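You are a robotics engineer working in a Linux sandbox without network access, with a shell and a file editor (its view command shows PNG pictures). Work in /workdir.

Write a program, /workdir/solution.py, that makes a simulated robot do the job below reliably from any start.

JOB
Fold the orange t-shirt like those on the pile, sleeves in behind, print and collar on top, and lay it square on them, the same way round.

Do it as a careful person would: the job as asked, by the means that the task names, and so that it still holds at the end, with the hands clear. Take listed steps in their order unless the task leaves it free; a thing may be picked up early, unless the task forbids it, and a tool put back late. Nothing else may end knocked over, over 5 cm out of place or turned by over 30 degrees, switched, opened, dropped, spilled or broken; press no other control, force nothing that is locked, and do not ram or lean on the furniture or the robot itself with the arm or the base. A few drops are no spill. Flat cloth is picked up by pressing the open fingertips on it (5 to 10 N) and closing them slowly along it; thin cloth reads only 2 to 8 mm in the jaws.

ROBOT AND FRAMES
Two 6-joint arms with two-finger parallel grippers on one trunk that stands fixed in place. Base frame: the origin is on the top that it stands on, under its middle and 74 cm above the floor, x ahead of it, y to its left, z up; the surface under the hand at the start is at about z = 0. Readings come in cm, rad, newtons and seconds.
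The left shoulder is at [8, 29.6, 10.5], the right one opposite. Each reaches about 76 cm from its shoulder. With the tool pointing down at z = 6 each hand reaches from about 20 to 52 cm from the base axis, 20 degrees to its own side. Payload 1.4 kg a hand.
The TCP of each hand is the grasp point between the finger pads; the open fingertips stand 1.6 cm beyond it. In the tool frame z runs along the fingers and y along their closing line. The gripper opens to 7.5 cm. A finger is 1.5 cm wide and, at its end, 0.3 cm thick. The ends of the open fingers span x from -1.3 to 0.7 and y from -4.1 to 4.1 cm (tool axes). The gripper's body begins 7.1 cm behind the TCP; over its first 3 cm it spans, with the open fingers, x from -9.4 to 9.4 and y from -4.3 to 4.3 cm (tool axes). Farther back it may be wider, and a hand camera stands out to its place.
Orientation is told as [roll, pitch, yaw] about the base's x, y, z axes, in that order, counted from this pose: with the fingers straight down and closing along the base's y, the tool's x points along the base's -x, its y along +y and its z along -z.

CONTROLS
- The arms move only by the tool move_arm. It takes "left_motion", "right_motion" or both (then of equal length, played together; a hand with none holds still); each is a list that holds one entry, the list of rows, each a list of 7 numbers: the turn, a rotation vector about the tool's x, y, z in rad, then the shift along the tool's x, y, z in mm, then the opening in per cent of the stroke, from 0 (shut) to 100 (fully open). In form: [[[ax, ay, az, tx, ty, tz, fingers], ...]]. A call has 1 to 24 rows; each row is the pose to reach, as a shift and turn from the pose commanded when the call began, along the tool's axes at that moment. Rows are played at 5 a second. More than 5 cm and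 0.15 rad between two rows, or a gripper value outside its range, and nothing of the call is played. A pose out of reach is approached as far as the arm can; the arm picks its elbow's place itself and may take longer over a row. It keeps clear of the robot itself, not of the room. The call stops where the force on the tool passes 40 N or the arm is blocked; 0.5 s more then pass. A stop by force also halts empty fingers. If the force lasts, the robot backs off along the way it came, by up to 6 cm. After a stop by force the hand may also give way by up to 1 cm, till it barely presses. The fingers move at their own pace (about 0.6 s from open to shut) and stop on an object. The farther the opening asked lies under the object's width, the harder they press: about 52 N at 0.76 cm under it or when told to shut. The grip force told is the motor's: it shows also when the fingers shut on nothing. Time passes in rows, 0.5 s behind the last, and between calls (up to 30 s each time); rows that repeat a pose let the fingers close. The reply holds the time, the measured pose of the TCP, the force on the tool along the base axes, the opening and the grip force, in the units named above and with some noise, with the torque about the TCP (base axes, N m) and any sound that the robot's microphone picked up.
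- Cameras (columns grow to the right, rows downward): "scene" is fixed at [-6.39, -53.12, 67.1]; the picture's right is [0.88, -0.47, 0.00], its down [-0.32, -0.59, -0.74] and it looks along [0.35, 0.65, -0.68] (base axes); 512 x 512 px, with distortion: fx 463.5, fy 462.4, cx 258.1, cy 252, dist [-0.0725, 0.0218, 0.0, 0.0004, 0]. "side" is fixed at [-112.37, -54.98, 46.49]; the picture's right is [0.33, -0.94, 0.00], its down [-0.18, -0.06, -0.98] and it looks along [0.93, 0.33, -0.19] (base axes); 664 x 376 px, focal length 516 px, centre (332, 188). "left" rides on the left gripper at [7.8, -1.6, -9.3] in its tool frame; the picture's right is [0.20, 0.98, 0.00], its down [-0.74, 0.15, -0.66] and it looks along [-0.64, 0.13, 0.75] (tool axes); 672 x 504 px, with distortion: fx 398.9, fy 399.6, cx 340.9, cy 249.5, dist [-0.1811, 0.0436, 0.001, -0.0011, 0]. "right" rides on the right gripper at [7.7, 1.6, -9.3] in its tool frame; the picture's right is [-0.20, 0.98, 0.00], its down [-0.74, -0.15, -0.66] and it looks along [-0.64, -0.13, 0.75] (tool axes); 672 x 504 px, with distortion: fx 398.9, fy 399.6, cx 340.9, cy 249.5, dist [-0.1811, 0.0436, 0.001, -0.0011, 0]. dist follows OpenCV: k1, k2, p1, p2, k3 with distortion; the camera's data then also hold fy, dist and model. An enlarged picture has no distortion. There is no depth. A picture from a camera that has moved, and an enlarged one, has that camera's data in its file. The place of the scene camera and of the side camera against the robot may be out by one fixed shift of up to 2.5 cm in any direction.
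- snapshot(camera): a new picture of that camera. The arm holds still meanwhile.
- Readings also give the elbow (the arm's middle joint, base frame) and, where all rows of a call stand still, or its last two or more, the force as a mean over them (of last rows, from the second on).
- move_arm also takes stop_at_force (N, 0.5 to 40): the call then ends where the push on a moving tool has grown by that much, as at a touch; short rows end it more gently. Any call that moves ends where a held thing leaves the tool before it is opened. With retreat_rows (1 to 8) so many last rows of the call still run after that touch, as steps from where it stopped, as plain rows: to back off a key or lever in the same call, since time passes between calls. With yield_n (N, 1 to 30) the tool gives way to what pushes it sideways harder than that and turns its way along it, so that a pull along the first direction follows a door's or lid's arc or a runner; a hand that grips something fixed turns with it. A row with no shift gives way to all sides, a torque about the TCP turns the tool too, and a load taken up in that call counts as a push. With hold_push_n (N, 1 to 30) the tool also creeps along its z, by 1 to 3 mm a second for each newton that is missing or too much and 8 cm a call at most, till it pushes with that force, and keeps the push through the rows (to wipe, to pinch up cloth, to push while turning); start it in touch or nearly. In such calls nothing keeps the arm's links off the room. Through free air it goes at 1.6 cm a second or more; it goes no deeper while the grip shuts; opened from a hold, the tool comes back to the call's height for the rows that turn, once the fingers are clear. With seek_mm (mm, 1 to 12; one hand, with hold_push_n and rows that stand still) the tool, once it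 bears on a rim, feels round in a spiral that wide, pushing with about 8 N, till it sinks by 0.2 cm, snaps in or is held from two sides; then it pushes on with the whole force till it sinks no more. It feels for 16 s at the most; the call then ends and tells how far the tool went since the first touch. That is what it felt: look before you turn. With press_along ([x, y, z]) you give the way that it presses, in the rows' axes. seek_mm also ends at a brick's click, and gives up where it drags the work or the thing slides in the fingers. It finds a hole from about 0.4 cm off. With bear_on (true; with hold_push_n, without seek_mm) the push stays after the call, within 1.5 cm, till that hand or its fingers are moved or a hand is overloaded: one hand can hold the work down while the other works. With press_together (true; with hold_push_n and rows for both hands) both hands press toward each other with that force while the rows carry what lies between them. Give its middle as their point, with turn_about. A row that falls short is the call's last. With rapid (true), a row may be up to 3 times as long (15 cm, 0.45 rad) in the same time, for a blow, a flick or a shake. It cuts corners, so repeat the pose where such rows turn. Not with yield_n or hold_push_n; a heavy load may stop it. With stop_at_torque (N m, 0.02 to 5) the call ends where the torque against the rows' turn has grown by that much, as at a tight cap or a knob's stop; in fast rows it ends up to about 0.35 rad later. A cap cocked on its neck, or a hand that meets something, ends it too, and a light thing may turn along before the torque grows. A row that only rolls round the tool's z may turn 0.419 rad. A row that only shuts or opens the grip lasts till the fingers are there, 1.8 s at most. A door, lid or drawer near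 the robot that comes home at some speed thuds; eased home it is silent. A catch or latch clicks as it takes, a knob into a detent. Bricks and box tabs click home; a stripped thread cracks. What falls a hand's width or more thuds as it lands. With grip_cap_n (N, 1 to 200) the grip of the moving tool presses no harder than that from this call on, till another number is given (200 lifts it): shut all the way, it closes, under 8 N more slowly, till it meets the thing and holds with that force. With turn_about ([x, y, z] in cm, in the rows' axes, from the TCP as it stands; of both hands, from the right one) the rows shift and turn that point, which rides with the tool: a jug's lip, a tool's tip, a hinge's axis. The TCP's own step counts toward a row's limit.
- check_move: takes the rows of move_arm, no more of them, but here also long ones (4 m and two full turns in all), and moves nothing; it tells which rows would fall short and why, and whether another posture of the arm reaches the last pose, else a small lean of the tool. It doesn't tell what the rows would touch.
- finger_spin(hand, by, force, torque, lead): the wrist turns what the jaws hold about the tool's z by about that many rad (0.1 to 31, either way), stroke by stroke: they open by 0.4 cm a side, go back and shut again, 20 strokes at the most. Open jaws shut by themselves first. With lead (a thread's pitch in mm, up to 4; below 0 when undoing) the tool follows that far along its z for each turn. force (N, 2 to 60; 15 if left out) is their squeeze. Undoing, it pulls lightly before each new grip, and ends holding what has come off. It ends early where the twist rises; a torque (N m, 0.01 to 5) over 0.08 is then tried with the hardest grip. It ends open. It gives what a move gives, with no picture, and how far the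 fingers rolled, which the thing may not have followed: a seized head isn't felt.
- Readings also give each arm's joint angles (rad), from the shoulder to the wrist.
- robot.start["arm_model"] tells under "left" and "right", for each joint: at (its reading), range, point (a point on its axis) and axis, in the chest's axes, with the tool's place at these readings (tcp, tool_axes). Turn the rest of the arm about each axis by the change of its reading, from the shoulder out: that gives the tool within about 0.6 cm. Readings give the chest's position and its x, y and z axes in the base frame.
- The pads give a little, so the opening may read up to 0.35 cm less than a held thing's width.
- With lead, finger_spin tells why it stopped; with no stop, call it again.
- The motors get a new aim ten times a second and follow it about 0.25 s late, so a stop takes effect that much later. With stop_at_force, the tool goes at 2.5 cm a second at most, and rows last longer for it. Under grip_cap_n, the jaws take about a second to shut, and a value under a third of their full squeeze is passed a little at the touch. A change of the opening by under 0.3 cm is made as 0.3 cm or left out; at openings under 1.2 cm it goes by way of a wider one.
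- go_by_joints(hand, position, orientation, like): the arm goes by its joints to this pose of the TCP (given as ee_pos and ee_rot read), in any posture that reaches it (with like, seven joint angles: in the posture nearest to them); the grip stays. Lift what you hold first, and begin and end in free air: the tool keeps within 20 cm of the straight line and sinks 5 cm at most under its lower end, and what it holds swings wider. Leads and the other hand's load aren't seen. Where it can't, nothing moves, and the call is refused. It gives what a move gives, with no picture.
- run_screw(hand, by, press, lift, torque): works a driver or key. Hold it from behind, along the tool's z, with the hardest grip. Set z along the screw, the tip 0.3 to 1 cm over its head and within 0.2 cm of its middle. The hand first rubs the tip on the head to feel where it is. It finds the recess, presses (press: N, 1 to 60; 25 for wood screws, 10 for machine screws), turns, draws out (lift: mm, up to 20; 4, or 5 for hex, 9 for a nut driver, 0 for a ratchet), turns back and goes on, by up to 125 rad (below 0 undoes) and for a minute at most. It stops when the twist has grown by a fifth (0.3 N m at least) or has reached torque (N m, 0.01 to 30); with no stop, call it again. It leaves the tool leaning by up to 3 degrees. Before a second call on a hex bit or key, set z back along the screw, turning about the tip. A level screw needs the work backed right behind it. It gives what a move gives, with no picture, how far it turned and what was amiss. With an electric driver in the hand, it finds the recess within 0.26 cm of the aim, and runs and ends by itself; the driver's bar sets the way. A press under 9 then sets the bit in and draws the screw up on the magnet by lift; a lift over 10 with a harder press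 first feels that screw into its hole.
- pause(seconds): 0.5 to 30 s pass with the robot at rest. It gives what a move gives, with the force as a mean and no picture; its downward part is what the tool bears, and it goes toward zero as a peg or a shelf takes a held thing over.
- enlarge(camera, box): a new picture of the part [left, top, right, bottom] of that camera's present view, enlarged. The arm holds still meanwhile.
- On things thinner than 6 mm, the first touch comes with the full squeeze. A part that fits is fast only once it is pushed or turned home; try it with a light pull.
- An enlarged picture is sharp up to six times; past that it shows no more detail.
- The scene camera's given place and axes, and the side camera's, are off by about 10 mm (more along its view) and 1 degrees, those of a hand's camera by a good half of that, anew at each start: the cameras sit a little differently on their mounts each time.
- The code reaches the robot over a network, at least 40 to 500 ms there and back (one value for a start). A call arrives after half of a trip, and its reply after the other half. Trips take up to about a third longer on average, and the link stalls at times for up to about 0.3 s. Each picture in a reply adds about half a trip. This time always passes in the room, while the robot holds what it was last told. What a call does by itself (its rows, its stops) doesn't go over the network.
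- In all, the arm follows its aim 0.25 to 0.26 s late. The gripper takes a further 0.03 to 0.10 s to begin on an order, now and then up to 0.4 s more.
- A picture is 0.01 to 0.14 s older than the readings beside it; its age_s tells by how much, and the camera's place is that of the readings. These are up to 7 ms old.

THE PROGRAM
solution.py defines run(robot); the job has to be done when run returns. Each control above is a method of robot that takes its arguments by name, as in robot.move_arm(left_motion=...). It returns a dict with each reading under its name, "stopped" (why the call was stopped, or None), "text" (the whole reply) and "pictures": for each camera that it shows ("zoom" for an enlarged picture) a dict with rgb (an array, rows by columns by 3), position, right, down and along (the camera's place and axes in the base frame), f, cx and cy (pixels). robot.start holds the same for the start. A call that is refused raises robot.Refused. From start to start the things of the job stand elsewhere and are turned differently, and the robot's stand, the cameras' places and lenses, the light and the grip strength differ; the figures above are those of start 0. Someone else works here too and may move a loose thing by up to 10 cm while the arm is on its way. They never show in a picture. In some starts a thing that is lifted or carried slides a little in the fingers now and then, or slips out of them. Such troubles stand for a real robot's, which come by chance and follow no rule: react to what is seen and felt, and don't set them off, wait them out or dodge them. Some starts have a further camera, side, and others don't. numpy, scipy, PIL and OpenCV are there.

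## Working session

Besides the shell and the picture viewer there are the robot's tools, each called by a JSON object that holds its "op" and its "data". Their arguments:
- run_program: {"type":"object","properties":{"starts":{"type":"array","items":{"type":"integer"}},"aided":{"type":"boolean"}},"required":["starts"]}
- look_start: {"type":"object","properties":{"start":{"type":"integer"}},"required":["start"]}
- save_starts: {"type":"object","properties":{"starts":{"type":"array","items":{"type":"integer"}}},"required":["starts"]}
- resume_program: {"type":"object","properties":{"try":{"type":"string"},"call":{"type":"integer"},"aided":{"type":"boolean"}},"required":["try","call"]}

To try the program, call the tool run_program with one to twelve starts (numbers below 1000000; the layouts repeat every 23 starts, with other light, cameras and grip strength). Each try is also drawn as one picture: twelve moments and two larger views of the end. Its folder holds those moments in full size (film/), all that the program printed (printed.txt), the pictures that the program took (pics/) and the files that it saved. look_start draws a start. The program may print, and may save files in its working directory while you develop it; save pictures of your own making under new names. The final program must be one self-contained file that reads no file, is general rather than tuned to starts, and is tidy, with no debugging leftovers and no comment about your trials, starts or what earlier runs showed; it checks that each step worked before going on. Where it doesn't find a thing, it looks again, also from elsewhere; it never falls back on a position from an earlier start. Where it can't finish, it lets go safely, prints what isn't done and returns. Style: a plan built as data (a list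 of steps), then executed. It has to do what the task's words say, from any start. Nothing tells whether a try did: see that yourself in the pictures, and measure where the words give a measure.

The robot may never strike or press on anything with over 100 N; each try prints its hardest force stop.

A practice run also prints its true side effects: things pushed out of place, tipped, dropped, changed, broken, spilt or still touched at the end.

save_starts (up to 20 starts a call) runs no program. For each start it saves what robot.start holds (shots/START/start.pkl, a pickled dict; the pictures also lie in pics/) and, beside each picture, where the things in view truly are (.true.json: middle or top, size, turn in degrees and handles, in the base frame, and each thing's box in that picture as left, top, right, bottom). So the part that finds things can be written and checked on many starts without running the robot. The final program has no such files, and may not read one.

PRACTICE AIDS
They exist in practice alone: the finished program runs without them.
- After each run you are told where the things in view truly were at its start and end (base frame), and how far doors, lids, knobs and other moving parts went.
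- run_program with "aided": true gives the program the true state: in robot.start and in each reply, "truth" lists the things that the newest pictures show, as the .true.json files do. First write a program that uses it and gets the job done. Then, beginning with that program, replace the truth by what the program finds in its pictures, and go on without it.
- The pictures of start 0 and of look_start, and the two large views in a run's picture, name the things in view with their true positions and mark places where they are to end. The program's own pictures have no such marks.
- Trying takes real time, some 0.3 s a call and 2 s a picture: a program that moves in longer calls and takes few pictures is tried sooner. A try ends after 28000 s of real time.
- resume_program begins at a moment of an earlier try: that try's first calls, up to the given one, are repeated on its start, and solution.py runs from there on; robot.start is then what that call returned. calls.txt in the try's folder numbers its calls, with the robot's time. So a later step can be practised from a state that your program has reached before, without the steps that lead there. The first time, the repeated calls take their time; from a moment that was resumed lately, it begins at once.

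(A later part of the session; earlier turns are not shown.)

```bash
cd /workdir && cat src/p1_body.py src/p2_motion.py
```

```text
"""Unfold a crumpled t-shirt, fold it like those on the pile and lay it on them."""
import collections
import contextlib
import copy
import itertools

import cv2
import numpy as np
from scipy import linalg, ndimage, optimize
from scipy.spatial.transform import Rotation

# ---------------------------------------------------------------- the robot's body
# Lengths are in cm, angles in rad. Joints: yaw, shoulder, elbow, wrist pitch, wrist yaw, roll.

HANDS = ("left", "right")
OTHER = {"left": "right", "right": "left"}
SIDE = {"left": 1.0, "right": -1.0}
ARM_BASE = {hand: np.array([6.0, 30.0 * SIDE[hand]]) for hand in HANDS}
SHOULDER_OUT, SHOULDER_UP = 2.0, 10.5
UPPER_ARM, FOREARM, WRIST_LINK, FOREARM_BEND = 26.4, 25.22, 7.39, 0.2398
WRIST_IN_TOOL = np.array([-4.4, 0.0, -16.63])
JOINT_LOW = {"left": np.array([-3.019, -1.536, 0.5, -1.536, -1.45, -2.059]),
             "right": np.array([-2.583, -1.536, 0.5, -1.536, -1.45, -2.059])}
JOINT_HIGH = {"left": np.array([2.583, 2.059, 3.054, 1.536, 1.45, 2.059]),
              "right": np.array([3.019, 2.059, 3.054, 1.536, 1.45, 2.059])}
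JOINT_STIFFNESS = np.array([80.0, 80.0, 80.0, 10.0, 10.0, 10.0])
JOINT_FRICTION = np.array([0.006, 0.008, 0.015, 0.014, 0.019, 0.022])
JOINT_DROOP = np.array([0.0, 0.006, -0.002, -0.003, 0.0, 0.0])
STROKE, FINGER_BEYOND = 7.5, 1.6
TOOL_DOWN = np.diag([-1.0, 1.0, -1.0])
UP = np.array([0.0, 0.0, 1.0])

# Balls that cover the hand: centre in the tool's axes, radius, share of the opening added to y.
HAND_BALLS = np.array([
    [-0.3, 0.3, 0.6, 1.0, 0.5], [-0.3, -0.3, 0.6, 1.0, -0.5],
    [-1.5, 1.0, -2.5, 1.8, 0.5], [-1.5, -1.0, -2.5, 1.8, -0.5],
    [-3.2, 1.3, -6.0, 2.6, 0.5], [-3.2, -1.3, -6.0, 2.6, -0.5],
    [-4.4, 0.0, -9.5, 4.8, 0.0], [-4.4, 0.0, -13.0, 3.5, 0.0], [-4.4, 0.0, -16.6, 3.8, 0.0],
    [-8.0, 1.4, -7.0, 2.1, 0.5], [-8.0, -1.4, -7.0, 2.1, -0.5],
    [8.8, 0.0, -10.6, 3.4, 0.0], [3.0, 0.0, -11.3, 2.0, 0.0]])
WRIST_BALL, CAMERA_BALL = 8, 11
# Balls that cover the wrist link, the forearm and the upper arm: centre in the link's axes, radius.
LINK_BALLS = [np.array([[-6.3, 0.0, 7.1, 4.1]]),
              np.array([[0.0, 0.0, 25.2, 5.1], [-1.5, 0.0, 19.6, 4.0], [-3.0, 0.0, 13.0, 4.1],
                        [-4.0, 3.5, 3.9, 5.1], [-4.0, -3.5, 3.9, 5.1]]),
              np.array([[0.5, 0.0, 25.7, 5.8], [0.0, 0.0, 18.5, 4.7], [0.0, 0.0, 9.0, 4.4], [0.0, 0.0, 0.0, 5.6]])]
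RADII = np.concatenate([balls[:, 3] for balls in [HAND_BALLS] + LINK_BALLS] + [[6.0]])
TRUNK_BALLS = np.array([[0, 0, 2, 5.6], [0, 0, 7, 4.8]]
                       + [[-0.37 * (z - 8), 0, z, 2.8] for z in range(12, 60, 4)]
                       + [[-19, 0, 62, 4.0], [-15, 0, 70, 8.0]], float)
STAND_BALLS = np.concatenate([TRUNK_BALLS, [[6, y, 1, 4.2] for y in (-39, -21, 21, 39)]])
STAND_MARGINS = np.array([2.0] * 15 + [0.7] * 2 + [2.0] * 4)
# The way for both hands past the mast, and the posture in which the left arm reaches round it.
PASSAGE = np.array([[3.0, 7.0], [-19.0, 19.0]])
ROUND_MAST_JOINTS = np.array([-1.68, 0.35, 1.05, 1.35, -0.95, -1.55])


def unit(v):
    return v / np.linalg.norm(v, axis=-1, keepdims=True)


def heading(angle):
    return np.stack([np.cos(angle), np.sin(angle)], -1)


def bearing(v):
    return np.arctan2(v[..., 1], v[..., 0])


def wrap(angle):
    return (angle + np.pi) % (2 * np.pi) - np.pi


def cross(first, second):
    return first[..., 0] * second[..., 1] - first[..., 1] * second[..., 0]


def soft_excess(value, width):
    return width * np.logaddexp(0, value / width)


def at_height(xy, z):
    xy = np.asarray(xy, float)[..., :2]
    return np.concatenate([xy, np.broadcast_to(z, xy.shape[:-1])[..., None]], -1)


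def spin(axis, angle):
    """Rotation matrices about the x, y or z axis (0, 1, 2) for any array of angles."""
    angle = np.asarray(angle, float)
    i, j = (axis + 1) % 3, (axis + 2) % 3
    matrix = np.zeros(angle.shape + (3, 3))
    matrix[..., axis, axis] = 1.0
    matrix[..., i, i] = matrix[..., j, j] = np.cos(angle)
    matrix[..., j, i] = np.sin(angle)
    matrix[..., i, j] = -np.sin(angle)
    return matrix


def angle_between(first, second):
    return np.arccos(np.clip(((first * second).sum((-1, -2)) - 1) / 2, -1, 1))


def joints_for(hand, position, axes):
    """The joint angles for a tool pose, and how far they stay from their limits."""
    wrist = np.asarray(position, float) + axes @ WRIST_IN_TOOL
    out = wrist[..., :2] - ARM_BASE[hand]
    yaw = bearing(out)
    local = spin(2, -yaw) @ axes
    pitch = np.arctan2(local[..., 0, 2], local[..., 2, 2]) % (2 * np.pi)
    swing = np.arcsin(np.clip(local[..., 1, 2], -1, 1))
    across = local[..., 0, :] * np.cos(pitch)[..., None] - local[..., 2, :] * np.sin(pitch)[..., None]
    roll = np.arctan2(-across[..., 1], across[..., 0])
    ahead = np.linalg.norm(out, axis=-1) - SHOULDER_OUT - WRIST_LINK * np.sin(pitch)
    above = wrist[..., 2] - SHOULDER_UP - WRIST_LINK * np.cos(pitch)
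    stretch = (ahead ** 2 + above ** 2 - UPPER_ARM ** 2 - FOREARM ** 2) / (2 * UPPER_ARM * FOREARM)
    bend = np.arccos(np.clip(stretch, -1, 1))
    shoulder = np.arctan2(ahead, above) - np.arctan2(FOREARM * np.sin(bend),
                                                     UPPER_ARM + FOREARM * np.cos(bend))
    elbow = bend + FOREARM_BEND
    joints = np.stack([yaw, shoulder, elbow, pitch - shoulder - elbow, swing, roll], -1)
    slack = np.minimum(joints - JOINT_LOW[hand], JOINT_HIGH[hand] - joints).min(-1)
    return joints, np.minimum(slack, 0.96 - stretch)


def arm_points(hand, joints):
    """The shoulder, the elbow and both wrist joints."""
    outward = at_height(heading(joints[..., 0]), 0.0)

    def along(pitch):
        return outward * np.sin(pitch)[..., None] + UP * np.cos(pitch)[..., None]

    pitches = np.cumsum(joints[..., 1:4], -1)
    shoulder = at_height(ARM_BASE[hand], SHOULDER_UP) + SHOULDER_OUT * outward
    elbow = shoulder + UPPER_ARM * along(pitches[..., 0])
    knuckle = elbow + FOREARM * along(pitches[..., 1] - FOREARM_BEND)
    return shoulder, elbow, knuckle, knuckle + WRIST_LINK * along(pitches[..., 2])


def pose_of(hand, joints):
    """The tool's position and axes for joint angles."""
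    axes = (spin(2, joints[..., 0]) @ spin(1, joints[..., 1:4].sum(-1))
            @ spin(0, -joints[..., 4]) @ spin(2, joints[..., 5]))
    return arm_points(hand, joints)[3] - axes @ WRIST_IN_TOOL, axes


def tip_of(hand, joints):
    """The place between the fingertips, and the tool's axes."""
    position, axes = pose_of(hand, joints)
    return position + FINGER_BEYOND * axes[..., 2], axes


def balls_of(hand, joints, opening=STROKE):
    """The centres of the balls (see RADII) that cover the hand and the arm."""
    position, axes = pose_of(hand, joints)
    local = HAND_BALLS[:, :3] + np.multiply.outer(opening, np.outer(HAND_BALLS[:, 4], [0, 1, 0]))
    balls = [position[..., None, :] + local @ np.swapaxes(axes, -1, -2)]
    roots, yaw = arm_points(hand, joints), spin(2, joints[..., 0])
    for link, local in zip((2, 1, 0), LINK_BALLS):
        axes = yaw @ spin(1, joints[..., 1:link + 2].sum(-1))
        balls.append(roots[link][..., None, :] + local[:, :3] @ np.swapaxes(axes, -1, -2))
    return np.concatenate(balls + [0 * position[..., None, :] + at_height(ARM_BASE[hand], 3.0)], -2)


def gaps(balls, radii, others, other_radii):
    """How far each ball is from the nearest of some others."""
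    square = ((balls ** 2).sum(-1)[..., :, None] + (others ** 2).sum(-1)[..., None, :]
              - 2 * balls @ np.swapaxes(others, -1, -2))
    return (np.sqrt(np.abs(square)) - other_radii).min(-1) - radii


def gap(balls, radii, others, other_radii):
    return gaps(balls, radii, others, other_radii).min(-1)


def own_gaps(balls):
    """How far each part of a hand is from its own arm."""
    return gaps(balls[..., :len(HAND_BALLS), :], HAND_BALLS[:, 3], balls[..., -5:, :], RADII[-5:])


def pressing(hand, joints, force):
    """The command with which the soft joints press the tool down with a force (N) at some joint angles."""
    places = pose_of(hand, joints[..., None, :] + 1e-4 * np.eye(7, 6))[0]
    return joints - force * (places[..., :6, 2] - places[..., 6:, 2]) / 1e-4 / 100 / JOINT_STIFFNESS


# ---------------------------------------------------------------- moving

class Failure(Exception):
    """A step did not work."""


class NoWay(Failure):
    """The arms cannot get somewhere, and have not moved."""


class Slip(Failure):
    """Cloth has slid out from between the fingers."""


class Room:
    """What the arms have to keep clear of: the table, the wall and the pile."""

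    def __init__(self):
        self.walls = []
        self.edges = []
        self.pile = None

    def wall_distance(self, points):
        distance = np.full(np.shape(points)[:-1], 99.0)
        for normal, offset in self.walls:
            distance = np.minimum(distance, offset - points[..., :2] @ normal)
        return distance

    def clearance(self, points):
        """How far points on the table are from the wall, the edges and what stands on it."""
        distances = [self.wall_distance(points), np.linalg.norm(points, axis=-1) - 5.5]
        distances += [offset + 2.0 - points @ normal for normal, offset in self.edges]
        distances += [np.linalg.norm(points - base, axis=-1) - 5.0 for base in ARM_BASE.values()]
        if self.pile:
            distances.append(self.pile.distance(points) - 1.0)
        return np.minimum.reduce(distances)

    def overlap(self, points):
        """The cost of cloth that lies on these points, for reaching near or into things."""
        excess = np.maximum(3.0 - self.clearance(points), 0) ** 2
        return 0.5 * excess.max(-1) + excess.mean(-1)

    def strain(self, hand, points, heights=0.0):
        """The cost of points that lie outside a hand's easy reach; at no height, for a pinch."""
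        out = points - ARM_BASE[hand]
        reach = np.linalg.norm(out, axis=-1)
        near, far = (np.interp(heights, [0, 1, 28, 50, 62], limits) for limits in ([18, 14, 20, 24, 26], [50, 70, 72, 66, 56]))
        share = np.clip(-out @ ARM_BASE[hand] / (reach ** 2 + 1), 0, 1)
        excesses = [near - reach, reach - far, 8 - self.wall_distance(points),
                    11 - np.linalg.norm(ARM_BASE[hand] + share[..., None] * out, axis=-1),
                    22 - np.linalg.norm(points - ARM_BASE[OTHER[hand]], axis=-1), 4 - points[..., 0] - 0.5 * np.abs(points[..., 1]),
                    6 - self.pile.distance(points) - 3 * np.array(heights)]
        excesses += [3 - offset + points @ normal - 3 * np.array(heights) for normal, offset in self.edges]
        return sum(soft_excess(excess, 1.5) ** 2 for excess in excesses) / 3

    def awkwardness(self, left, right, heights=0.0):
        """The strain on both hands, and how near the arms come to crossing, summed along two tracks."""
        apart = np.maximum(cross(unit(right - ARM_BASE["right"]), left - right),
                           cross(unit(left - ARM_BASE["left"]), left - right))
        return (self.strain("left", left, heights) + self.strain("right", right, heights)
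                + soft_excess(11 - apart, 1.5) ** 2 / 3).sum(-1)

    def leeway(self, balls, floor=-9.0):
        """By how many cm the parts of an arm could still come nearer to things."""
        hand, fingers = slice(0, len(HAND_BALLS)), 4
        heights, beside = balls[..., 2] - RADII, self.pile.distance(balls[..., :2]) if self.pile else 99.0
        top = self.pile.top if self.pile else 0.0
        off_pile = np.maximum(beside - RADII - 1.5, heights - top)
        heights = heights - top * np.clip(1.5 - beside / RADII, 0, 1)
        outward = unit(balls[..., -2, :2] - balls[..., -1, :2])
        other_shoulder = balls[..., -1:, :] * [1, -1, 1] + np.outer([5.0, 13.0], UP)
        return np.concatenate([
            (self.wall_distance(balls) - RADII)[..., :-2] - 2.5,
            gaps(balls[..., :-3, :], RADII[:-3], STAND_BALLS[:, :3], STAND_BALLS[:, 3]) - STAND_MARGINS,
            gaps(balls[..., :-6, :], RADII[:-6], other_shoulder, 7.5) - 2.5,
            own_gaps(balls) - 2.0,
            heights[..., fingers:-1] - 1.5, (heights[..., hand].min(-1) - floor)[..., None], off_pile[..., :fingers],
            ((balls[..., WRIST_BALL, :2] - balls[..., -1, :2]) * outward).sum(-1, keepdims=True) - 7.0], -1)

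    def crowding(self, balls, floor=-9.0, margin=0.0):
        """By how many cm an arm comes nearer to things than it should."""
        return np.maximum(margin - self.leeway(balls, floor).min(-1), 0)


def arms_crowding(balls, others, margin=0.0):
    return np.maximum(2.0 + margin - gap(balls, RADII, others, RADII), 0)


def passable(crowding, limit):
    """Whether a way is nowhere more crowded than a limit, or than its ends are."""
    return crowding.max() <= max(limit, crowding[0] + 0.3, min(crowding[-1], limit + 0.8) + 0.3)


TRAVEL_HEIGHT, TRAVEL_SPEED = 11.0, 28.0
TRAVEL_WEIGHTS = np.array([1.5, 1.2, 1.0, 0.8, 0.8, 0.7])
TRIM_GAIN = np.array([1.0, 1.1, 0.85, 0.6, 1.1, 1.0])
DRAWN_IN = np.array([-0.7, 1.9, 1.2, 0.0])
PARKINGS = np.array([[yaw, *bends, 0.0, 0.0] for yaw in np.arange(-2.2, 2.3, 0.2)
                     for bends in ((-0.3, 1.6, 1.3), (-0.7, 1.9, 1.3), (-0.3, 1.2, 1.4))])


class Arms:
    """Plans the arms' ways in joint angles and plays them as rows."""

    def __init__(self, robot, room):
        self.robot, self.room = robot, room
        self.reading = robot.start
        self.random = np.random.default_rng(0)
        self.command, self.joints, self.lead, self.bias = {}, {}, {}, {}
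        self.misread = dict.fromkeys(HANDS, np.zeros(6))
        self.opening = {hand: self.width(hand) if self.reading[hand + "_finger_force"] < 5 else 0.0
                        for hand in HANDS}
        for hand in HANDS:
            self.take_over(hand, self.read_joints(hand))

    def width(self, hand):
        return self.reading[hand + "_width"]

    def read_pose(self, hand):
        turn = Rotation.from_euler("xyz", self.reading[hand + "_ee_rot"]).as_matrix()
        return np.array(self.reading[hand + "_ee_pos"]), turn @ TOOL_DOWN

    def read_joints(self, hand):
        return joints_for(hand, *self.read_pose(hand))[0]

    def measured_joints(self, hand):
        return self.read_joints(hand) + self.misread[hand]

    def measured(self, hand):
        return tip_of(hand, self.measured_joints(hand))

    def pose(self, hand):
        return tip_of(hand, self.joints[hand])

    def balls(self, hand):
        return balls_of(hand, self.joints[hand], self.opening[hand])

    def take_over(self, hand, joints):
        """Go on from joint angles, as they are read, that the robot holds as its command."""
        self.command[hand] = pose_of(hand, joints)
        self.joints[hand] = joints + self.misread[hand]
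        self.lead[hand], self.bias[hand] = np.zeros(6), np.zeros(6)

    def play(self, ways, speed=20.0, openings=None, rest=0, rows=1, **options):
        """Go through lists of joint angles together, at one speed (cm/s) or at one for each leg."""
        openings = openings or {}
        legs = max([len(way) for way in ways.values()] + [1])
        ways = {hand: np.array([self.joints[hand]] + list(ways.get(hand, [self.joints[hand]] * legs)))
                for hand in HANDS if hand in ways or hand in openings}
        fine = np.linspace(0, legs, 12 * legs + 1)

        def between(way, places):
            return np.stack([np.interp(places, np.arange(legs + 1), angles) for angles in way.T], -1)

        effort, speed = np.full(len(fine) - 1, 1e-6), np.repeat(np.broadcast_to(speed, legs), 12)
        for hand, way in ways.items():
            positions, axes = pose_of(hand, between(way, fine))
            effort = np.maximum.reduce([effort,
                                        np.linalg.norm(np.diff(positions, axis=0), axis=1) * 5 / speed,
                                        angle_between(axes[1:], axes[:-1]) / np.clip(speed / 110, 0.1, 0.3)])
        clock = np.concatenate([[0], np.cumsum(effort)])
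        count = max(int(np.ceil(clock[-1])), rows)
        places = np.interp(np.linspace(0, clock[-1], count + 1)[1:], clock, fine)
        places = np.concatenate([places, [legs] * rest])
        shares = np.minimum(np.arange(1, count + rest + 1) / count, 1)
        self.send({hand: between(way, places) for hand, way in ways.items()},
                  {hand: self.opening[hand] + shares * (openings.get(hand, self.opening[hand])
                                                        - self.opening[hand]) for hand in ways}, **options)

    def send(self, joint_rows, opening_rows, **options):
        """Play rows of joint angles, each aimed ahead by what the joints' friction holds back."""
        for first in range(0, len(next(iter(joint_rows.values()))), 24):
            motions, rapid = {}, False
            for hand in joint_rows:
                origin, frame = self.command[hand]
                rows = []
                for joints, opening in zip(joint_rows[hand][first:first + 24],
                                           opening_rows[hand][first:first + 24]):
                    self.lead[hand] = np.clip(self.lead[hand] + 1.5 * (joints - self.joints[hand]),
                                              -JOINT_FRICTION, JOINT_FRICTION)
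                    aim = np.clip(joints + self.lead[hand] + self.bias[hand] + JOINT_DROOP - self.misread[hand],
                                  JOINT_LOW[hand] + 0.02, JOINT_HIGH[hand] - 0.02)
                    position, axes = pose_of(hand, aim)
                    rapid |= bool(np.linalg.norm(position - self.command[hand][0]) > 4.8
                                  or angle_between(axes, self.command[hand][1]) > 0.145)
                    self.joints[hand], self.opening[hand] = joints, float(opening)
                    self.command[hand] = position, axes
                    rows.append([*Rotation.from_matrix(frame.T @ axes).as_rotvec().tolist(),
                                 *(10 * frame.T @ (position - origin)).tolist(),
                                 float(np.clip(100 * opening / STROKE, 0, 100))])
                motions[hand + "_motion"] = [rows]
            self.reading = self.robot.move_arm(**motions, **options, **({"rapid": True} if rapid else {}))
            if self.reading["stopped"] or "out of reach" in self.reading["text"]:
                reason = self.reading["stopped"] or "a pose was out of reach"
                for hand in joint_rows:
                    self.settle(hand)
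                raise Slip(reason) if "left the tool" in reason else Failure(reason)

    def settle(self, hand):
        """After a call that ended early, command the pose that the hand is in, with the elbow bent upward."""
        joints, like = self.read_joints(hand), np.array(self.reading[hand + "_joint angles"])
        self.take_over(hand, joints)
        if like[3] < 0.45:
            like[[1, 3, 4]] = joints[1:4] = joints[1:4] + (0.8 - joints[2]) * np.array([-0.5, 1.0, -0.5])
        with contextlib.suppress(self.robot.Refused):
            self.reading = self.robot.go_by_joints(hand=hand, position=pose_of(hand, joints)[0].tolist(),
                                                   orientation=list(self.reading[hand + "_ee_rot"]), like=like.tolist())
            self.take_over(hand, self.read_joints(hand) if self.reading["stopped"] else joints)

    def trim(self, hands, tolerance=0.3):
        """Take out what the soft joints have stayed short of their aim."""
        hands = [hand for hand in hands
                 if np.linalg.norm(self.measured(hand)[0] - self.pose(hand)[0]) > tolerance]
        for hand in hands:
            error = np.clip(self.joints[hand] - self.measured_joints(hand), -0.08, 0.08)
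            self.bias[hand] = self.bias[hand] + TRIM_GAIN * error
            self.lead[hand] = np.where(error * np.sign(self.lead[hand]) < -0.006,
                                       -0.4 * self.lead[hand], self.lead[hand])
        if hands:
            self.play({hand: [self.joints[hand]] for hand in hands})

    def curves(self, hand, start, goal, opening, spread):
        """Smooth ways to joint angles that keep clear of the room, as (cost, way, balls), the best first."""
        share = np.linspace(0, 1, 33)[:, None]
        guides = np.tile(start + np.array([[1 / 3], [2 / 3]]) * (goal - start), (150, 1, 1))
        guides[1::3, :, 1:5] += self.random.uniform(0.3, 1.5, (50, 1, 1)) * (DRAWN_IN - guides[1::3, :, 1:5])
        noise = self.random.normal(size=(150, 1, 6)) + 0.6 * self.random.normal(size=(150, 2, 6))
        guides += noise * np.linspace(0, spread, 150)[:, None, None]
        ways = ((1 - share) ** 3 * start + share ** 3 * goal
                + 3 * share * (1 - share) * ((1 - share) * guides[:, :1] + share * guides[:, 1:]))
        ways = np.clip(ways, np.minimum.reduce([JOINT_LOW[hand] + 0.1, start, goal]),
                       np.maximum.reduce([JOINT_HIGH[hand] - 0.1, start, goal]))
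        balls = balls_of(hand, ways, np.linspace(self.opening[hand], opening, len(share)))
        tips = balls[..., :2, :].mean(-2)
        low = np.minimum.reduce([end[2] - 2.0 + 0.7 * np.linalg.norm((tips - end)[..., :2], axis=-1)
                                 for end in tips[0, [0, -1]]])
        crowding = self.room.crowding(balls, np.minimum(TRAVEL_HEIGHT, low) - 2.0, 2.0)
        cost = np.linalg.norm(np.diff(ways, axis=1) * TRAVEL_WEIGHTS, axis=-1).sum(-1) + 0.3 * crowding.sum(-1)
        return [(cost[i], ways[i], balls[i]) for i in np.argsort(cost) if passable(crowding[i], 2.3)]

    def ways_between(self, starts, goals, openings):
        """Ways to joint angles for one or both arms at once that clear the room and each other, if there are any."""
        for spread in (0.7, 1.2, 1.8):
            choices = [self.curves(hand, starts[hand], goals[hand], openings[hand], spread)[:150 if len(goals) == 1 else 12]
                       if hand in goals else [(0.0, None, balls_of(hand, starts[hand], min(self.opening[hand], openings[hand])))]
                       for hand in HANDS]
            pairs = [(left, right, arms_crowding(left[2], right[2], 2.0)) for left, right in itertools.product(*choices)]
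            pairs = [pair for pair in pairs if passable(pair[2], 2.0)]
            if pairs:
                pair = min(pairs, key=lambda pair: pair[0][0] + pair[1][0] + 0.3 * pair[2].sum())
                return {hand: way[1][1:] for hand, way in zip(HANDS, pair) if hand in goals}
        return None

    def parking(self, hand, balls, radii):
        """A drawn-back posture that keeps away from balls that stand for the other arm's work."""
        balls, radii = balls.reshape(-1, 3), np.broadcast_to(radii, balls.shape[:-1]).ravel()
        postures = np.concatenate([PARKINGS, [self.joints[hand]]])
        turned_in = np.c_[np.full(len(postures), -0.6 * SIDE[hand]), postures[:, 1:]]
        swept = balls_of(hand, np.linspace(postures, turned_in, 9))
        crowding = self.room.crowding(swept, 10.0, 2.0).max(0)
        cost = (3.0 * crowding + 99.0 * (crowding > 2.0) + 9.0 * (SIDE[hand] * postures[:, 0] < -1.5)
                + np.linalg.norm(np.maximum(11.0 - gaps(swept[0], RADII, balls, radii)[:, :-2], 0), axis=1)
                + np.linalg.norm((postures - self.joints[hand]) * TRAVEL_WEIGHTS, axis=1))
        return postures[cost.argmin()]

    def detours(self, goals):
        """Series of stages that lead to the goals: at once, one arm after the other, or by way of parking."""
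        yield [goals]
        parked = {hand: {hand: self.parking(hand, balls_of(other, np.linspace(self.joints[other], goals[other], 5)), RADII)}
                  for hand, other in OTHER.items()}
        for count in range(3):
            for first, second in OTHER.items():
                for waiting in itertools.permutations((second, first)[:count]):
                    yield [parked[hand] for hand in waiting] + [{first: goals[first]}, {second: goals[second]}]

    def travel(self, goals, openings):
        """Move both arms to joint angles through free air."""
        openings = {**self.opening, **openings}
        for stages in self.detours(goals):
            starts, legs = dict(self.joints), []
            for stage in stages:
                legs.append(all(legs) and self.ways_between(starts, stage, openings))
                starts.update(stage)
            if all(legs):
                for leg in legs:
                    self.play(leg, TRAVEL_SPEED, {hand: openings[hand] for hand in leg})
                return
        raise NoWay("there is no clear way for the arms")
```

```bash
cd /workdir && cat src/p3_pictures.py src/p4_survey.py
```

```text
# ---------------------------------------------------------------- pictures

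def gripper_outline(hand):
    """Where the open gripper stands in its camera's picture, in units of the focal length."""
    outline = np.array([[-0.30, -0.23], [-0.19, -0.21], [-0.31, 0.46], [0.13, 0.40], [0.19, -0.11],
                        [0.33, -0.13], [0.72, 0.36], [0.86, 0.70], [0.86, 1.3], [-0.90, 1.3],
                        [-0.95, 0.33], [-0.50, -0.03]])
    return outline * [SIDE[hand], 1.0]


def inside(polygon, points):
    """Which of the points lie in a polygon."""
    result = np.zeros(points.shape[:-1], bool)
    x, y = points[..., 0], points[..., 1]
    for (x0, y0), (x1, y1) in zip(polygon, np.roll(polygon, 1, 0)):
        if y0 != y1:
            result ^= ((y0 > y) != (y1 > y)) & (x < x0 + (y - y0) * (x1 - x0) / (y1 - y0))
    return result


def disc(radius):
    return cv2.getStructuringElement(cv2.MORPH_ELLIPSE, (2 * int(radius) + 1,) * 2)


def grown(mask, radius):
    return cv2.dilate(mask.astype(np.uint8), disc(radius)) > 0


def shrunk(mask, radius):
    return cv2.erode(mask.astype(np.uint8), disc(radius)) > 0


def blobs(mask, smallest):
    """The connected parts of a mask that have so many cells, the largest first."""
    labels, _ = ndimage.label(mask)
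    sizes = np.bincount(labels.ravel())[1:]
    return [labels == index + 1 for index in np.argsort(-sizes) if sizes[index] >= smallest]


class Grid:
    """A square of cells on the table: rows along x, columns along y."""

    def __init__(self, centre, radius, cell):
        self.cell, self.corner = cell, np.asarray(centre, float)[:2] - radius
        steps = np.arange(0, 2 * radius, cell)
        self.points = self.corner + np.stack(np.meshgrid(steps, steps, indexing="ij"), -1)

    def read(self, field, points):
        places = np.moveaxis((np.asarray(points)[..., :2] - self.corner) / self.cell, -1, 0)
        return ndimage.map_coordinates(field, places.reshape(2, -1), order=1,
                                       mode="nearest").reshape(places.shape[1:])


class View:
    """A picture, where it was taken from, and what in it is cloth and what is robot."""

    def __init__(self, picture, camera, joints):
        self.rgb, self.camera, self.joints = picture["rgb"], camera, joints
        self.place = np.array(picture["position"], float)
        self.frame = np.stack([picture["right"], picture["down"], picture["along"]], 1)
        self.focal = np.array([picture["f"], picture.get("fy", picture["f"])])
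        self.middle = np.array([picture["cx"], picture["cy"]])
        self.lens = np.array(picture.get("dist", np.zeros(5)), float)

    def straighten(self, pixels):
        """Pixels as directions in the camera's axes, at a depth of one."""
        bent = flat = (pixels - self.middle) / self.focal
        for _ in range(12):
            flat = flat + bent - self.bend(flat)
        return at_height(flat, 1.0)

    def bend(self, flat):
        square = np.minimum((flat ** 2).sum(-1, keepdims=True), 3.0)
        k1, k2, p1, p2 = self.lens[:4]
        return flat * (1 + k1 * square + k2 * square ** 2 + 2 * (flat @ [p2, p1])[..., None]) + square * [p2, p1]

    def pixels(self, points):
        seen = (points - self.place) @ self.frame
        return self.bend(seen[..., :2] / np.maximum(seen[..., 2:], 1e-2)) * self.focal + self.middle

    def rays(self, pixels):
        return unit(self.straighten(pixels)) @ self.frame.T

    def sort_pixels(self, balls, radii):
        """Tell cloth, table and wall apart, leaving out the robot, which is given as balls."""
        rows, columns = self.rgb.shape[:2]
        flat = self.straighten(np.stack(np.meshgrid(np.arange(1.5, columns, 4), np.arange(1.5, rows, 4)), -1))
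        rays, toward = unit(flat) @ self.frame.T, balls - self.place

        def full(mask):
            return cv2.resize(mask.astype(np.uint8), (columns, rows), interpolation=cv2.INTER_NEAREST) > 0

        robot = full((rays @ toward.T > np.sqrt(np.maximum((toward ** 2).sum(1) - radii ** 2, 1.0))).any(-1))
        red, green, blue = np.moveaxis(cv2.GaussianBlur(self.rgb.astype(np.float32), (0, 0), 1.0) + 2, -1, 0)
        orange = (red > 1.55 * green) & (red > 1.9 * blue) & (red > blue + 22)
        light = np.percentile(green[~orange][::7], 85) if (~orange).any() else 255.0
        if self.camera in HANDS:
            fingers = inside(gripper_outline(self.camera), flat[..., :2])
            fingers = full(shrunk(fingers, 7)) | grown(full(grown(fingers, 8)) & (red < np.where(orange, 0.25, 0.55) * light), 4)
            robot, orange = robot | fingers, orange & ~fingers
        self.cloth = grown(shrunk(orange, 1), 1)
        self.clear = ~robot | self.cloth
        self.green, self.warmth = green, np.log(np.sqrt(red * green) / blue)

    def from_above(self, image, grid, height=0.0):
        """An image of this picture's size as it falls on a level plane."""
        pixels = np.clip(self.pixels(at_height(grid.points, height)), -9, 9999).astype(np.float32)
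        return cv2.remap(image.astype(np.float32), pixels, None, cv2.INTER_LINEAR)

    def shading(self, grid, height, radius):
        """How much darker the cloth is in each cell than within a radius, as in seams and creases."""
        cloth = self.from_above(shrunk(self.cloth, 2), grid, height) > 0.99
        red = np.log(cv2.GaussianBlur(self.from_above(self.rgb[..., 0], grid, height), (0, 0), 0.1 / grid.cell) + 5)
        return cloth * cv2.morphologyEx(red * cloth, cv2.MORPH_BLACKHAT, disc(radius / grid.cell))

    def steepness(self, grid):
        """How far this view can be trusted for each cell: the more, the steeper and nearer it is."""
        distance = np.linalg.norm(at_height(grid.points, 0.0) - self.place, axis=-1)
        return (self.place[2] / distance) ** 4 * 50 / distance


# ---------------------------------------------------------------- what the pictures tell of the room

def best_line(points, votes, angles):
    """The line, as (normal, offset), that has the largest sum of votes beyond it, and that sum."""
    best = (None, 0.0)
    for normal in heading(angles):
        along = points @ normal
        beyond = np.bincount((2 * np.maximum(along, 0)).astype(int), votes, 40)[::-1].cumsum()[::-1]
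        index = 8 + beyond[8:].argmax()
        if beyond[index] > best[1]:
            best = (normal, index / 2), beyond[index]
    return best


def find_table(views):
    """The wall, which is of a warmer colour than the table, and the table's other edges."""
    grid = Grid((15, 0), 90, 1.0)
    table, wall, seen = np.zeros((3,) + grid.points.shape[:2])
    home = np.linalg.norm(grid.points - [18, -8], axis=-1) < 42
    for camera in {view.camera for view in views}:
        weight, green, warmth = np.swapaxes([
            [(view.from_above(view.clear & ~grown(ndimage.binary_fill_holes(view.cloth), 12), grid) > 0.9)
             * view.steepness(grid) ** 0.4, view.from_above(view.green, grid), view.from_above(view.warmth, grid)]
            for view in views if view.camera == camera], 0, 1)
        sample = home & (weight > 0)
        if sample.sum() > 20:
            bright = green > 0.55 * np.percentile(green[sample], 70)
            warm = np.clip((warmth - np.percentile(warmth[sample & bright], 30) - 0.05) / 0.06, 0, 1)
            table += (weight * bright * (1 - warm)).sum(0)
            wall += (weight * bright * warm).sum(0)
            seen += weight.sum(0)
    known = (seen > 0) & (np.linalg.norm(grid.points - [15, 0], axis=-1) < 90)
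    points, table, wall, seen = grid.points[known], table[known], wall[known], seen[known]
    line, support = best_line(points, wall - table, np.radians(np.arange(-120, 121)))
    if support < 30:
        return [], []
    edges = [best_line(points, (seen - 2 * table) * (points @ line[0] < line[1]),
                       bearing(line[0]) + np.radians(turn + np.arange(-2, 3))) for turn in (90, 180, 270)]
    return [line], [edge for edge, support in edges if support > 15]


def skew(v):
    return np.cross(v[..., None, :], -np.eye(3))


def feature_tracks(views):
    """Spots of the scene that three or more views show: their directions by spot and view."""
    sift, equalize = cv2.SIFT_create(900, contrastThreshold=0.02), cv2.createCLAHE(2.0, (4, 4))
    spots = []
    for view in views:
        grey = equalize.apply(cv2.GaussianBlur(np.ascontiguousarray(view.rgb[..., 0]), (0, 0), 0.8))
        keys, codes = sift.detectAndCompute(grey, (grown(view.cloth, 12) & shrunk(view.clear, 6)).astype(np.uint8))
        pixels = np.array([key.pt for key in keys]).reshape(-1, 2)
        codes = np.zeros((0, 128)) if codes is None else np.sqrt(codes / codes.sum(1, keepdims=True))
        rays = view.rays(pixels)
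        spots.append((view.straighten(pixels)[:, :2], codes,
                      view.place + rays * (3.0 - view.place[2]) / np.minimum(rays[:, 2:], -0.01)))
    pairs = []
    for (i, (flat, codes, ground)), (j, (flat_j, codes_j, ground_j)) in itertools.combinations(enumerate(spots), 2):
        if min(len(flat), len(flat_j)) < 10:
            continue
        unlike = np.sqrt(np.abs(2 - 2 * codes @ codes_j.T))
        unlike[np.linalg.norm(ground[:, None] - ground_j, axis=-1) > 10] = 1.0
        mate, nearest = unlike.argmin(1), np.partition(unlike, 1, axis=1)
        own = np.flatnonzero((nearest[:, 0] < np.minimum(0.85 * nearest[:, 1], 0.45))
                             & (unlike.argmin(0)[mate] == np.arange(len(mate))))
        if len(own) >= 10:
            agree = cv2.findHomography(flat[own], flat_j[mate[own]], cv2.RANSAC, 0.025)[1].ravel() > 0
            if agree.sum() >= 9:
                pairs.append([((i, a), (j, mate[a])) for a in own[agree]])
    tracks = {}
    for first, second in itertools.chain(*sorted(pairs, key=len, reverse=True)):
        track, other = (tracks.setdefault(key, dict([key])) for key in (first, second))
        if not track.keys() & other.keys():
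            track.update(other)
            tracks.update(dict.fromkeys(other.items(), track))
    tracks = [track for track in {id(track): track for track in tracks.values()}.values() if len(track) > 2]
    directions, seen = np.zeros((len(tracks), len(views), 2)), np.zeros((len(tracks), len(views)), bool)
    points = np.zeros((len(tracks), 3))
    for row, track in enumerate(tracks):
        for i, a in track.items():
            directions[row, i], seen[row, i] = spots[i][0][a], True
            points[row] += spots[i][2][a] / len(track)
    return directions, seen, points


ERROR_SPREAD = np.array([0.02, 0.008, 0.008, 0.045, 0.035, 0.035, 0.55, 0.35, 0.55, 0.007, 0.007, 0.007])
VIEW_SPREAD = np.array([0.1, 0.1, 0.1, 0.003, 0.003, 0.003])


def find_errors(views):
    """Bundle adjustment: for each hand, by how much its joints and its camera's mount are misread.

    Also tells how ill the views fit that: about one if all is well."""
    directions, seen, points = feature_tracks(views)
    if len(points) < 20:
        return dict.fromkeys(HANDS, np.zeros(12)), np.inf
    effect = np.zeros((len(views), 6, 2, 12))
    for index, view in enumerate(views):
        joints, columns = view.joints[view.camera], effect[index, :, HANDS.index(view.camera)]
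        position, axes = pose_of(view.camera, joints)
        positions, turned = pose_of(view.camera, joints + 1e-4 * np.eye(6))
        turns = Rotation.from_matrix(turned @ axes.T).as_rotvec()
        columns[:, :6] = np.c_[positions - position + np.cross(turns, view.place - position), turns].T / 1e-4
        columns[:3, 6:9] = columns[3:, 9:] = axes
    effect, variance = effect.reshape(-1, 24), np.tile(ERROR_SPREAD, 2) ** 2
    prior = np.linalg.inv(effect * variance @ effect.T + np.diag(np.tile(VIEW_SPREAD, len(views)) ** 2))
    shifts = np.zeros((len(views), 6))
    for noise in np.geomspace(0.08, 0.003, 22):
        frames = Rotation.from_rotvec(shifts[:, 3:]).as_matrix() @ [view.frame for view in views]
        toward = points[:, None] - [view.place for view in views] - shifts[:, :3]
        local = np.einsum("tvi,vij->tvj", toward, frames)
        flat = local[..., :2] / local[..., 2:]
        miss = flat - directions
        weight = seen / np.sqrt(noise ** 2 + (miss ** 2).sum(-1))
        by_point = np.swapaxes(frames[..., :2] - frames[..., 2:] * flat[:, :, None], -1, -2)
        by_point *= (weight / local[..., 2])[..., None, None]
        by_view = np.concatenate([-by_point, by_point @ skew(toward)], -1)
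        miss *= weight[..., None]
        inverse = np.linalg.inv(np.einsum("tvki,tvkj->tij", by_point, by_point) + 0.01 * np.eye(3))
        link = np.einsum("tvki,tvkj->tvij", by_view, by_point).reshape(len(points), -1, 3)
        pull = np.einsum("tvki,tvk->ti", by_point, miss)
        matrix = (linalg.block_diag(*np.einsum("tvki,tvkj->vij", by_view, by_view))
                  - np.tensordot(link @ inverse, link, ([0, 2], [0, 2])))
        slope = np.einsum("tvki,tvk->vi", by_view, miss).ravel() - np.einsum("tij,tj->i", link @ inverse, pull)
        step = -np.linalg.solve(matrix + prior, slope + prior @ shifts.ravel())
        shifts += step.reshape(-1, 6)
        points -= np.clip(np.einsum("tij,tj->ti", inverse, pull + step @ link), -3, 3)
    errors = variance * (effect.T @ prior @ shifts.ravel())
    fitted = (seen & (np.linalg.norm(flat - directions, axis=-1) < 0.006)).sum(0) >= 12
    if min(sum(fit for fit, view in zip(fitted, views) if view.camera == hand) for hand in HANDS) < 4:
        return dict(zip(HANDS, errors.reshape(2, 12))), np.inf
    return dict(zip(HANDS, errors.reshape(2, 12))), shifts.ravel() @ prior @ shifts.ravel() / (4 * fitted.sum())
```

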